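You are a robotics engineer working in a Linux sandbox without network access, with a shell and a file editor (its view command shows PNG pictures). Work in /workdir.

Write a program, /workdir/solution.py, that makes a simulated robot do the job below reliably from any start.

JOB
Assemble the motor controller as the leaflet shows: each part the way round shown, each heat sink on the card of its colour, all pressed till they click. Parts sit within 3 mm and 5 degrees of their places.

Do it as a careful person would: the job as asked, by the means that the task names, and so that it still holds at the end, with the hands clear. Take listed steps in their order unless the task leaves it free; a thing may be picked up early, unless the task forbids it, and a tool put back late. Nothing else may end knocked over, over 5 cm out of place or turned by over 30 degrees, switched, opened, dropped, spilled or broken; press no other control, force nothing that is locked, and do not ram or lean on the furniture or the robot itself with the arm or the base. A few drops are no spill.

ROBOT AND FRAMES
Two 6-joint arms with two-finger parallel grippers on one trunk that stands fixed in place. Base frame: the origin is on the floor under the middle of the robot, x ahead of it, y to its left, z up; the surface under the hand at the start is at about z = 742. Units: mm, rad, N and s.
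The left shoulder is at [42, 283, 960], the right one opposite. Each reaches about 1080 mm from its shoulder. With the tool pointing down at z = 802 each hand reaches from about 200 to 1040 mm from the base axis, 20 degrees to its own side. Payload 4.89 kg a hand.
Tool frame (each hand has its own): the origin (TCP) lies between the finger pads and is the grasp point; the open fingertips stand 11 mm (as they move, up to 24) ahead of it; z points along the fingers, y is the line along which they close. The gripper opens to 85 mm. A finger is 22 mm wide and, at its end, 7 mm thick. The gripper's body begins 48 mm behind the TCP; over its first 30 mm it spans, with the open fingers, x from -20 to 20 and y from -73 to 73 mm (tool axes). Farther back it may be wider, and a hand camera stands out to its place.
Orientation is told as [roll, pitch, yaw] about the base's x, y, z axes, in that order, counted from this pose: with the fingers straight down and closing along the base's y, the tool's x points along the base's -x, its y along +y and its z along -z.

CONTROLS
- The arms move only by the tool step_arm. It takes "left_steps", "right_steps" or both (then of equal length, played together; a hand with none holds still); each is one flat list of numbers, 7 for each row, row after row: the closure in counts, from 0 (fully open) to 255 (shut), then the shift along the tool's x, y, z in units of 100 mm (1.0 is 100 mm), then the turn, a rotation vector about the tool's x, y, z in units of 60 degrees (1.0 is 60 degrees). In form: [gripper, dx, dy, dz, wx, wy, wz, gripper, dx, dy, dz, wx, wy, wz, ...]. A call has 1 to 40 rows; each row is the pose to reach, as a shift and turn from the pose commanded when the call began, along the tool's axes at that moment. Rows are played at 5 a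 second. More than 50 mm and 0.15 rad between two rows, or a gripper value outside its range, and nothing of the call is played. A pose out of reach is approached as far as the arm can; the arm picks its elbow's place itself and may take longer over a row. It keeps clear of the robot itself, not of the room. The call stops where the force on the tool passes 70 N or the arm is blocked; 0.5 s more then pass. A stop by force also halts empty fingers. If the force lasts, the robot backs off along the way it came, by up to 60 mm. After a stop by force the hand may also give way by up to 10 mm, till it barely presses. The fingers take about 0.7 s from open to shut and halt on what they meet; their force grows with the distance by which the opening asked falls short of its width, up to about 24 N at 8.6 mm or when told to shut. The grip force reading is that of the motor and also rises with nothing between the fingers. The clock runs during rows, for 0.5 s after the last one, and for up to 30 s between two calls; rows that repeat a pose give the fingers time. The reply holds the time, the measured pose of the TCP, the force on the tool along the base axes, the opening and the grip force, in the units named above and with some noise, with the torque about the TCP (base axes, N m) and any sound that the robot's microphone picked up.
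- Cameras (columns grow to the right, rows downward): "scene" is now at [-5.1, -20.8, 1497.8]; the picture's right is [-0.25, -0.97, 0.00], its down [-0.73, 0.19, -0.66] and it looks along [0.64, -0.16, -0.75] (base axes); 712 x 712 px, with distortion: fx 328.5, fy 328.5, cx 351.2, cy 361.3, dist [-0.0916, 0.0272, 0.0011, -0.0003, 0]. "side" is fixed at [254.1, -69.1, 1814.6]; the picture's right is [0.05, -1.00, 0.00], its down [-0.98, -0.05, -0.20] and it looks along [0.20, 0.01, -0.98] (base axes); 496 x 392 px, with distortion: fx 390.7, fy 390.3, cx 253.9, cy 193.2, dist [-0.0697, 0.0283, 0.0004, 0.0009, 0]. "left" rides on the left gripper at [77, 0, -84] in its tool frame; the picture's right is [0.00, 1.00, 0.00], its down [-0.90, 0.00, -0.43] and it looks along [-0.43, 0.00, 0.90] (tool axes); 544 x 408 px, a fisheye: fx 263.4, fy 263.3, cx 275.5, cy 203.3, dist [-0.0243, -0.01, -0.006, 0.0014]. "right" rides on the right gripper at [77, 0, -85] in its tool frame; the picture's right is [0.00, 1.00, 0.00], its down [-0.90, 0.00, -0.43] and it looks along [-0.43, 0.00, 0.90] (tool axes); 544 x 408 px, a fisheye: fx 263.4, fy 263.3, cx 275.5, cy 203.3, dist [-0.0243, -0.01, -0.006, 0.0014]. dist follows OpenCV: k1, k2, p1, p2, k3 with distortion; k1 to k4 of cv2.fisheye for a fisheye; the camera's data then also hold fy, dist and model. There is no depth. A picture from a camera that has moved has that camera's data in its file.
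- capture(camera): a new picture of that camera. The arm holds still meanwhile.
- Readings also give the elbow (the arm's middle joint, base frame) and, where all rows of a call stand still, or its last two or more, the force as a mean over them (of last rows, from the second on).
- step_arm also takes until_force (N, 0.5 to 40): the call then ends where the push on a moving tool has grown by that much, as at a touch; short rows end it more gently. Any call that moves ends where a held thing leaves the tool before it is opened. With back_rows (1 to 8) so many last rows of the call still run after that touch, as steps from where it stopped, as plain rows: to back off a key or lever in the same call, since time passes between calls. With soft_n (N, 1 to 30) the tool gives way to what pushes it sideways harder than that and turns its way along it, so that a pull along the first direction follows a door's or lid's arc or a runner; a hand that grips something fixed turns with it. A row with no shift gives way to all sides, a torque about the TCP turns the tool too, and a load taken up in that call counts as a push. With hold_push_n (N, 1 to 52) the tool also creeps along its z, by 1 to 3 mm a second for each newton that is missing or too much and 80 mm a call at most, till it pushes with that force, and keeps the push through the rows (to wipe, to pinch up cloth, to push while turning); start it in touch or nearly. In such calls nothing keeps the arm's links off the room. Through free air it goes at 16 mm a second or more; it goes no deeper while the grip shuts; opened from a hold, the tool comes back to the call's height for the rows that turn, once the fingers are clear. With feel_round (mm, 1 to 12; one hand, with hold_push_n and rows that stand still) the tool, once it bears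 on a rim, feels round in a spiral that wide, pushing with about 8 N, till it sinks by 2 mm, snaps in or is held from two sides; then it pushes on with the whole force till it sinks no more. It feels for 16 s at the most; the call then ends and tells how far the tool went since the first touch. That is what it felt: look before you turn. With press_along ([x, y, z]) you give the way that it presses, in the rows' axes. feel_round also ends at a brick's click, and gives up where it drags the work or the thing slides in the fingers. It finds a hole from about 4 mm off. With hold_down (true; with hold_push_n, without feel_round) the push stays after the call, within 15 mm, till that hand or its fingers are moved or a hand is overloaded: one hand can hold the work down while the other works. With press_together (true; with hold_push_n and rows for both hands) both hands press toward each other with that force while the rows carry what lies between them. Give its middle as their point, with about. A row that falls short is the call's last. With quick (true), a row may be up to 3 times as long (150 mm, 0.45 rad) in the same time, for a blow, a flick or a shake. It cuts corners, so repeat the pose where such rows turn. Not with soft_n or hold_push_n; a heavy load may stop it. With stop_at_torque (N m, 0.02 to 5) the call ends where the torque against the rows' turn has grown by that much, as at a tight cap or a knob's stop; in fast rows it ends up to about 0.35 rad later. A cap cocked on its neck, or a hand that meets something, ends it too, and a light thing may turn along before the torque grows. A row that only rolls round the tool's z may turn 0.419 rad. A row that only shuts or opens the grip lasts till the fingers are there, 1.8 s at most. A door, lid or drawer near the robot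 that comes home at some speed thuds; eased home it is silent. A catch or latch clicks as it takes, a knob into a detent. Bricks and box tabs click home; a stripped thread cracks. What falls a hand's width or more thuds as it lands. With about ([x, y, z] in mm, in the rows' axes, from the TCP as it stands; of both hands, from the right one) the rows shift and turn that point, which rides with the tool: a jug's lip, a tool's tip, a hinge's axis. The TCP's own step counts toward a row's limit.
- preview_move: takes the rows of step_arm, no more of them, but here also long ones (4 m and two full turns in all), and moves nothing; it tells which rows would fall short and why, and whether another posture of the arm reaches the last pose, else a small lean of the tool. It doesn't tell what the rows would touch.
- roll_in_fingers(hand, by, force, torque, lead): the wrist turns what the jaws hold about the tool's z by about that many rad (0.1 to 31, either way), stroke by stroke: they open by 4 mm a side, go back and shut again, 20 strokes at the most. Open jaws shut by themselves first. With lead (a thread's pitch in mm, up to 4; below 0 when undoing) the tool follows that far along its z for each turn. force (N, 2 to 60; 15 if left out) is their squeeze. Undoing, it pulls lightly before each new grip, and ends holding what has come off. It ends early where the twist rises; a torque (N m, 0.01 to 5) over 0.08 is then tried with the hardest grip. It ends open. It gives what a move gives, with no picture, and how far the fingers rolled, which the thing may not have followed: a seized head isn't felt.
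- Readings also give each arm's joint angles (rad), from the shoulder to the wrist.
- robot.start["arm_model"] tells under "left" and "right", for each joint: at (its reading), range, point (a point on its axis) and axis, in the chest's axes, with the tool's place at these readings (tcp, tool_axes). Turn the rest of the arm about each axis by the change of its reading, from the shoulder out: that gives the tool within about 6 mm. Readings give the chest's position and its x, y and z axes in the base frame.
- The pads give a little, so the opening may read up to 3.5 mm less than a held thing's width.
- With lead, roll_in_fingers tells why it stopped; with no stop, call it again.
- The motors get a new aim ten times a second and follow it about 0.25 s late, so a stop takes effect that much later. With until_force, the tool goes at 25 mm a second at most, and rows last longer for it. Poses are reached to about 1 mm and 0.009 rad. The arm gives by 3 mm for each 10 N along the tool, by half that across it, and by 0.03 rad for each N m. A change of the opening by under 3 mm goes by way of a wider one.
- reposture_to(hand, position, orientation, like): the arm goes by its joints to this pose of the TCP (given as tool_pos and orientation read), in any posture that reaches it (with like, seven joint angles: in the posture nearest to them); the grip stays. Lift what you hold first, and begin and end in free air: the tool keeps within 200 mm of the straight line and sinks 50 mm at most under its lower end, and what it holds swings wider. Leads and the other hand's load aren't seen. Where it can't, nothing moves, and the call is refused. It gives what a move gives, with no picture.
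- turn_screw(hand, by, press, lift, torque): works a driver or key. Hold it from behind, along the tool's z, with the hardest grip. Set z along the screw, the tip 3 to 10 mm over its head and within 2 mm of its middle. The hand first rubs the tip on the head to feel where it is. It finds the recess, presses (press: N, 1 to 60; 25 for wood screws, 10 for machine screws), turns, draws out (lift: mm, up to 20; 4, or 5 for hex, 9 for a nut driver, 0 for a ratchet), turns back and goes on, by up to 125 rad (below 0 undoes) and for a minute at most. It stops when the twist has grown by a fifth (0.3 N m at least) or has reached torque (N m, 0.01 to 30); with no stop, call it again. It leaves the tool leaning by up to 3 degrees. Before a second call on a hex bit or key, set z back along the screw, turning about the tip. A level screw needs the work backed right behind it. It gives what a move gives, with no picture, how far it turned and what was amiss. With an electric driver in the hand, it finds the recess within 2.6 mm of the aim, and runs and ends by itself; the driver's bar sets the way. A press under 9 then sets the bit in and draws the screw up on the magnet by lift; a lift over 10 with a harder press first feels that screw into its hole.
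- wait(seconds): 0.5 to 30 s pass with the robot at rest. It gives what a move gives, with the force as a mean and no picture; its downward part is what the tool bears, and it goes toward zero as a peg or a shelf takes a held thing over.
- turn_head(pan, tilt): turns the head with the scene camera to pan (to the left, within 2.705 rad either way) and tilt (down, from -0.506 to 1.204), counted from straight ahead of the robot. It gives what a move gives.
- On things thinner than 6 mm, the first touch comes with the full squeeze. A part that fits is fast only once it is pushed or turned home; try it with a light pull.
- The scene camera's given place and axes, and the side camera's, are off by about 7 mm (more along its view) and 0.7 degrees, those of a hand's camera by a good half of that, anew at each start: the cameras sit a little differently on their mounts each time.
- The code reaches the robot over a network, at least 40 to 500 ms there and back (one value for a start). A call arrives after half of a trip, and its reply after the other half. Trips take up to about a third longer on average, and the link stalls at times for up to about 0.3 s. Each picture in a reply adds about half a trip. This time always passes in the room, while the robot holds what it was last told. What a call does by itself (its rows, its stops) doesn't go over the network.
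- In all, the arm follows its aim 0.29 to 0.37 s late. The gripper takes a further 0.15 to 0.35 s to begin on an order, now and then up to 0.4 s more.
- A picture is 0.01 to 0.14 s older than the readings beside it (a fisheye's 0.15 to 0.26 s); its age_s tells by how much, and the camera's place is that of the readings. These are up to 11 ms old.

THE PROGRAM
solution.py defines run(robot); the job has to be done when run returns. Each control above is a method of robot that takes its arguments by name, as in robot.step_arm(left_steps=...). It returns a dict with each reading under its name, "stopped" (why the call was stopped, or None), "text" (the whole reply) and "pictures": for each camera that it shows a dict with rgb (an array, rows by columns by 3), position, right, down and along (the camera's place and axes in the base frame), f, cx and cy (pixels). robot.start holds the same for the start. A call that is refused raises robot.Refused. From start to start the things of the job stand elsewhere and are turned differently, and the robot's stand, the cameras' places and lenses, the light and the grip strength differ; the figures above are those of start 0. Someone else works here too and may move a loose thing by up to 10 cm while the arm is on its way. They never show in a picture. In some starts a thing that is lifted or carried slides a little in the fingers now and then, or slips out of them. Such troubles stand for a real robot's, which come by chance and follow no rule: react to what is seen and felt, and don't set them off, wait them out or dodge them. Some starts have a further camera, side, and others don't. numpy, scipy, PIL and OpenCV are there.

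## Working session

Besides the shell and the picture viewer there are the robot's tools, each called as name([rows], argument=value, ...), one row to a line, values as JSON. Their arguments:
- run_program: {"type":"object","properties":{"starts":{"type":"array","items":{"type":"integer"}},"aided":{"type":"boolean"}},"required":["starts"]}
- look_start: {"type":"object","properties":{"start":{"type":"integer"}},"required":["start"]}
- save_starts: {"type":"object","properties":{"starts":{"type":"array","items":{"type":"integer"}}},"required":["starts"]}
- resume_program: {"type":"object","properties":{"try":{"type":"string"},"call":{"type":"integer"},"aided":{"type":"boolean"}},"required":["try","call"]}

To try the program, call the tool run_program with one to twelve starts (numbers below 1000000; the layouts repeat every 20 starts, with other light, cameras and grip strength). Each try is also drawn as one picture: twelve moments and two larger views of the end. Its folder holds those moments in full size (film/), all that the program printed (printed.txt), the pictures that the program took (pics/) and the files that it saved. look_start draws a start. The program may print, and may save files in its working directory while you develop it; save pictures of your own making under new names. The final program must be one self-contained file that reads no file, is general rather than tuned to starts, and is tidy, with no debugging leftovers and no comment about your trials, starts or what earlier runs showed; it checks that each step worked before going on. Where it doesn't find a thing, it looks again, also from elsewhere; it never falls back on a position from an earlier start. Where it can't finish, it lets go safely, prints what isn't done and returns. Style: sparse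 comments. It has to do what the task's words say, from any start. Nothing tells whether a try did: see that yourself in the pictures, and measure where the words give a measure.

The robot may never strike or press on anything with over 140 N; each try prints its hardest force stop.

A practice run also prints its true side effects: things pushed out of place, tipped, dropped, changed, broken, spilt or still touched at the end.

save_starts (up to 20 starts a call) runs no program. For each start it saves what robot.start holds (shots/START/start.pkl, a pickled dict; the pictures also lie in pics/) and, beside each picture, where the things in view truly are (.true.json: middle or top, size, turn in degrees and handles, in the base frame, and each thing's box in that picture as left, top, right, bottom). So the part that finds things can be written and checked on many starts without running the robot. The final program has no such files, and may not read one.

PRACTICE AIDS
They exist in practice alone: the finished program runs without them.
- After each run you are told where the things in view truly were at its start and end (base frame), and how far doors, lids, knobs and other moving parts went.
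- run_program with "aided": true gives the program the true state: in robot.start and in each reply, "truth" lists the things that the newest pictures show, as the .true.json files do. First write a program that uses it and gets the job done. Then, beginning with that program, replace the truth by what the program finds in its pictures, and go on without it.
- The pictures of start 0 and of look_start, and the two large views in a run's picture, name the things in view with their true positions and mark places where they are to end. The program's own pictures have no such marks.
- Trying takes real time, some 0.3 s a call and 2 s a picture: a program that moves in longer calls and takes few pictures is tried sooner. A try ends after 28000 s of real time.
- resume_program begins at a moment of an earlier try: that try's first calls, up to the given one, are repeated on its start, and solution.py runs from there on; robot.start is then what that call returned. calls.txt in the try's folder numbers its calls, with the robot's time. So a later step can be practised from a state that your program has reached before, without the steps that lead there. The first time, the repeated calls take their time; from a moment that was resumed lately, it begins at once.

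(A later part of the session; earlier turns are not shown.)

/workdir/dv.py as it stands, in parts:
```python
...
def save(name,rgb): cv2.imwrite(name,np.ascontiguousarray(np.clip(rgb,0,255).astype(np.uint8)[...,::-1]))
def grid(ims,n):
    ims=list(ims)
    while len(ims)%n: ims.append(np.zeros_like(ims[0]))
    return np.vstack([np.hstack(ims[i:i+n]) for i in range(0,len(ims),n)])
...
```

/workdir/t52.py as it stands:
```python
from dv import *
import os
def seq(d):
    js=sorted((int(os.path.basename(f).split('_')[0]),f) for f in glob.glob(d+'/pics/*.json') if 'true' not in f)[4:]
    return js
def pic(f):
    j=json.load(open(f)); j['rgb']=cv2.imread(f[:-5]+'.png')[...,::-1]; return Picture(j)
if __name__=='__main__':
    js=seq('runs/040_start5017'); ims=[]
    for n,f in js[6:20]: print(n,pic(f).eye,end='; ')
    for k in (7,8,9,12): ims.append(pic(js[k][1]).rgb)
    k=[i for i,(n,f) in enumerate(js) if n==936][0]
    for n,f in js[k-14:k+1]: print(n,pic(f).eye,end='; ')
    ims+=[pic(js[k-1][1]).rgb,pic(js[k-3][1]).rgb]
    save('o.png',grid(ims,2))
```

View /workdir/o_disp.png

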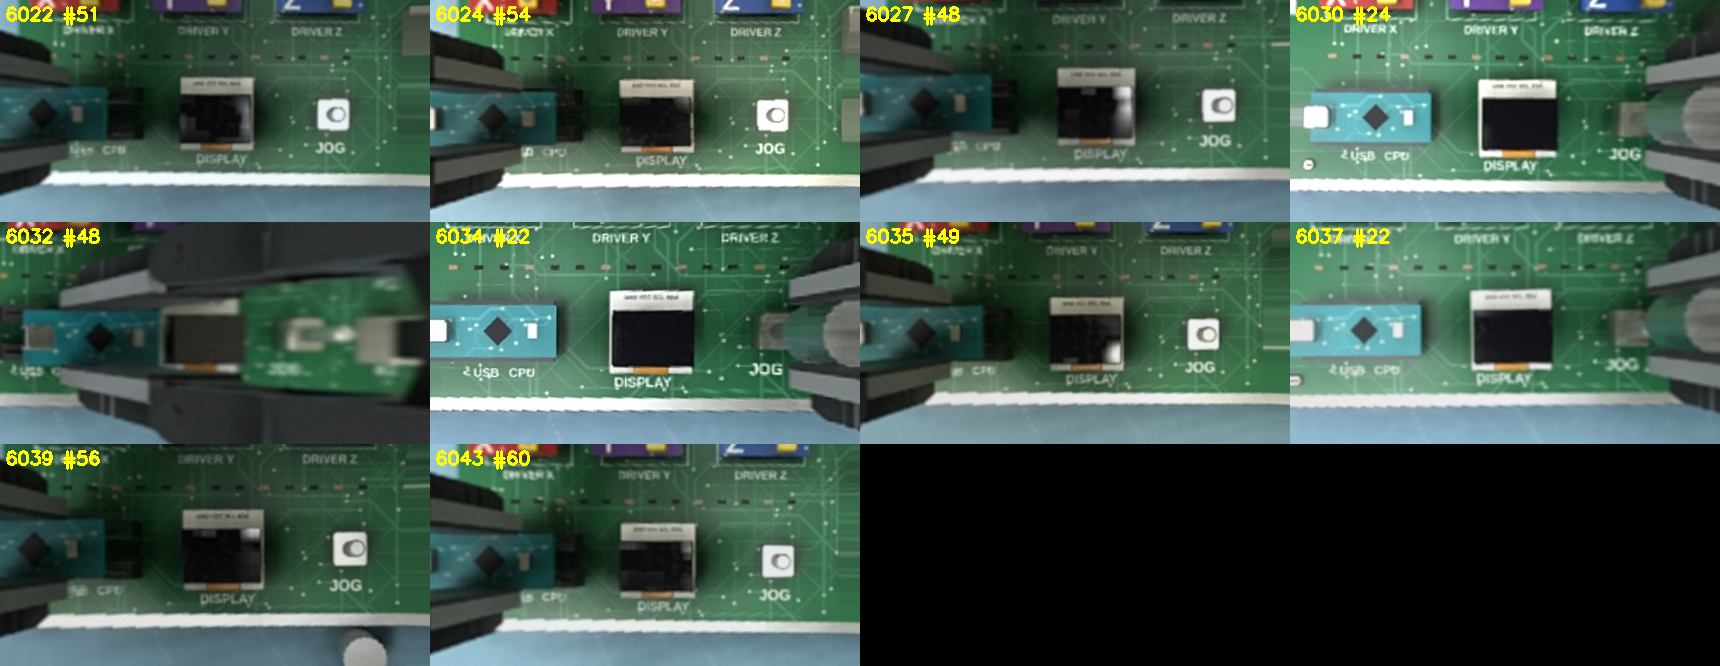

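View /workdir/o_end.png

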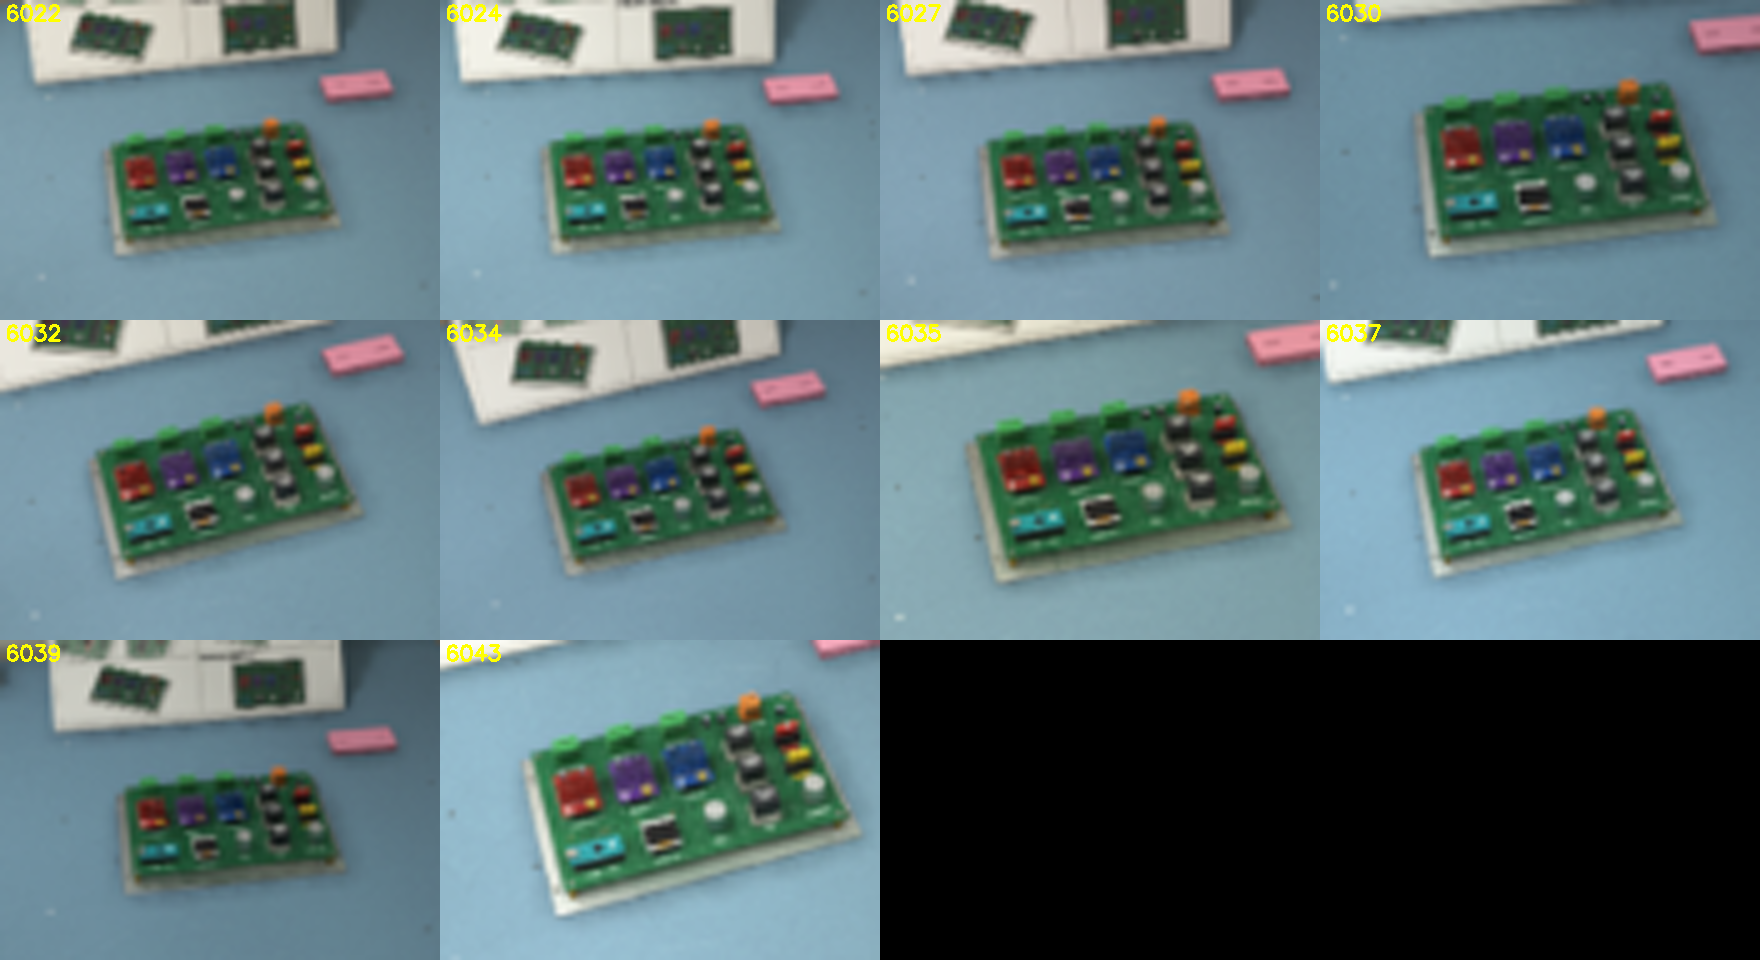

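```bash
cd /workdir && cat > t65.py <<'EOF'
from t52 import *
def row(run,ns):
    F=dict(seq('runs/042_start'+run)); out=[]
    for n in ns:
        n=min(F,key=lambda m:abs(m-n)); im=np.clip(pic(F[n]).rgb,0,255).astype(np.uint8)[60:330,127:427].copy()
        cv2.putText(im,'%s #%d'%(run,n),(5,20),0,0.6,(255,255,0),2); out.append(im)
    return out
save('o.png',grid(row('6022',(438,458,495,514,517,548))+row('6027',(434,443,468,482,499,509))+row('6043',(497,518,530,543,555,568))+row('6043',(580,584,598,600,611,638)),6))
save('o1.png',grid(row('6043',(105,118,120,133))+row('6027',(180,196,198,208))+row('6039',(179,195,197,209))+row('6037',(378,396,402,417))+row('6022',(354,364,367,383)),4))
EOF
python3 t65.py
```

```text
(no output)
```

View /workdir/o.png

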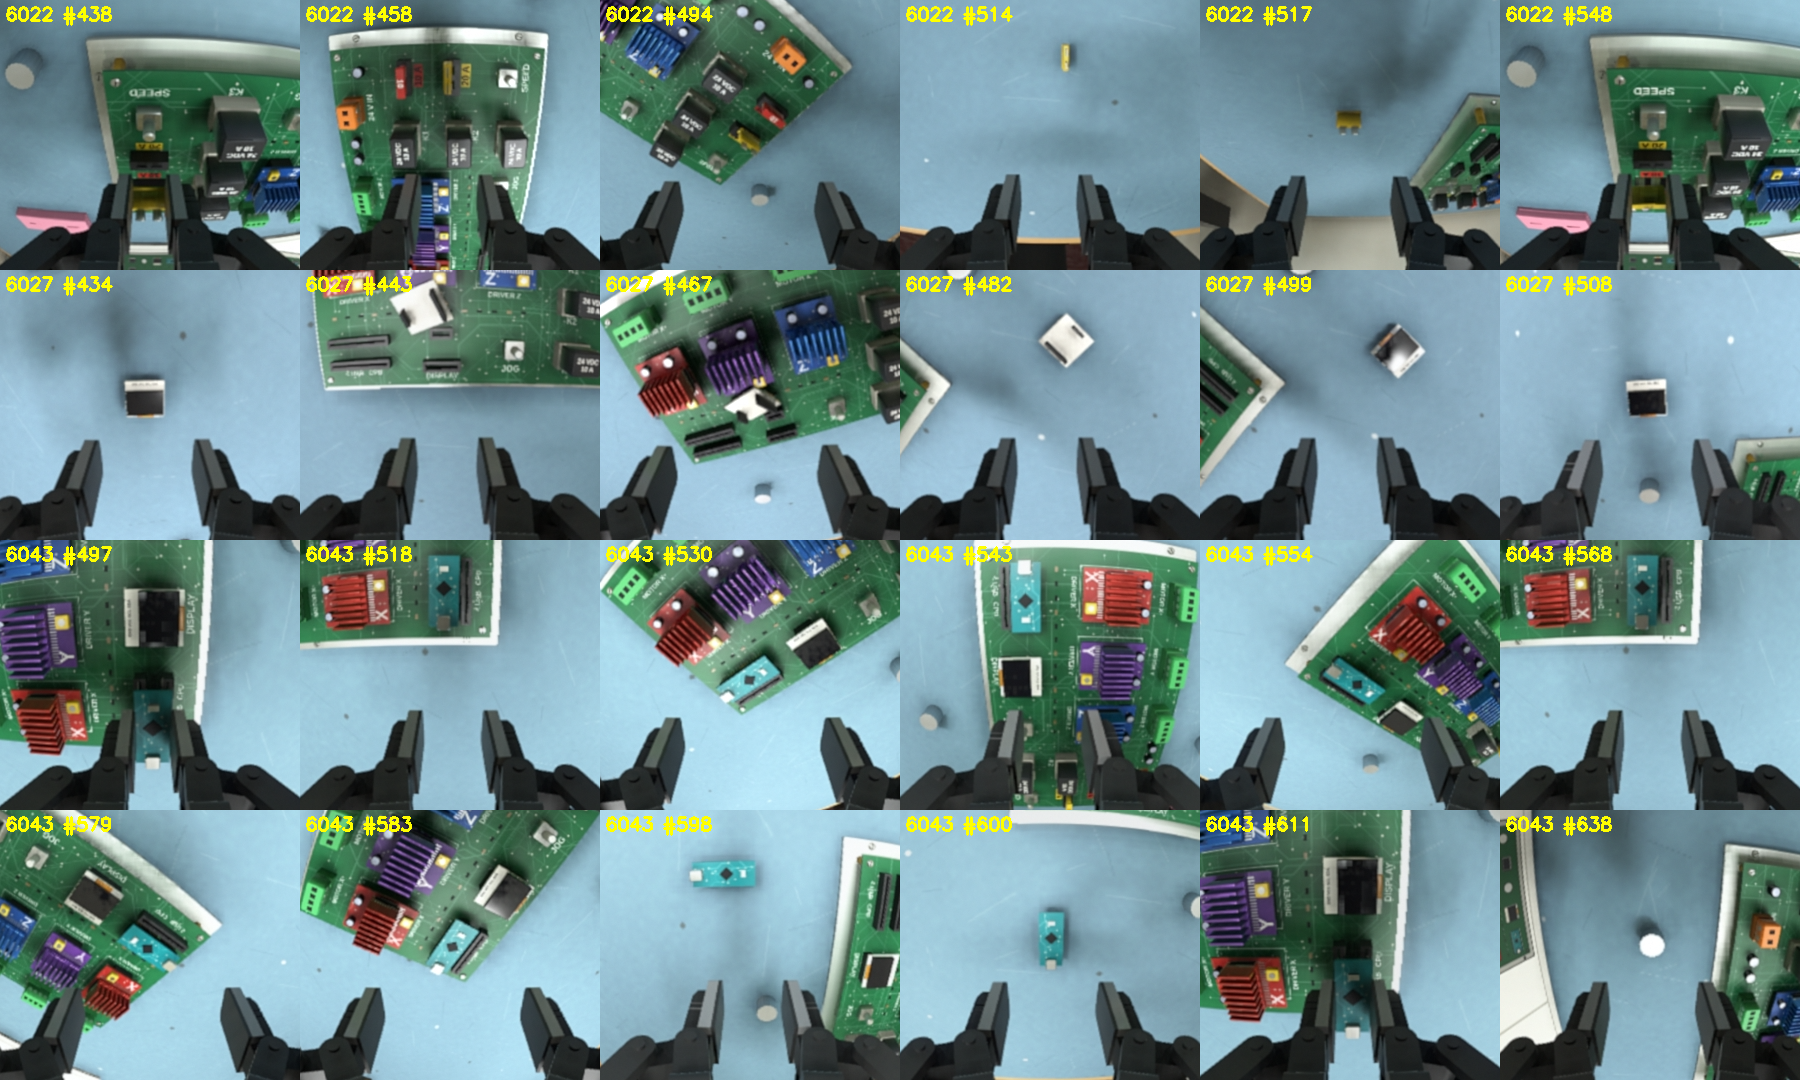

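View /workdir/o1.png

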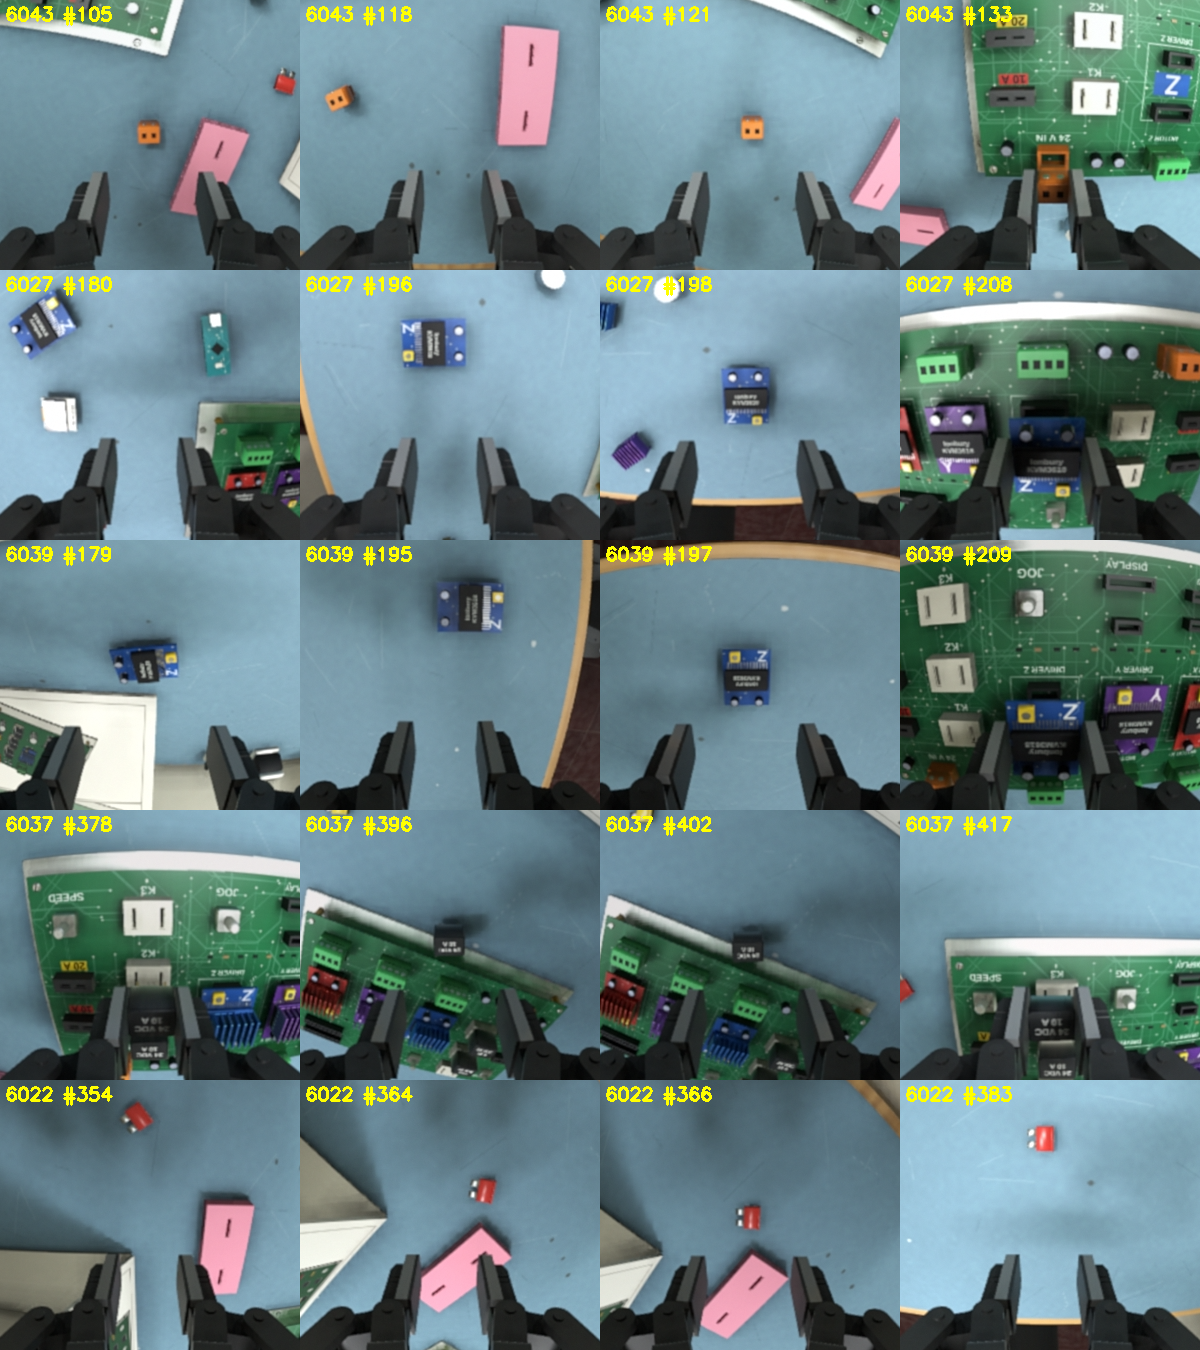

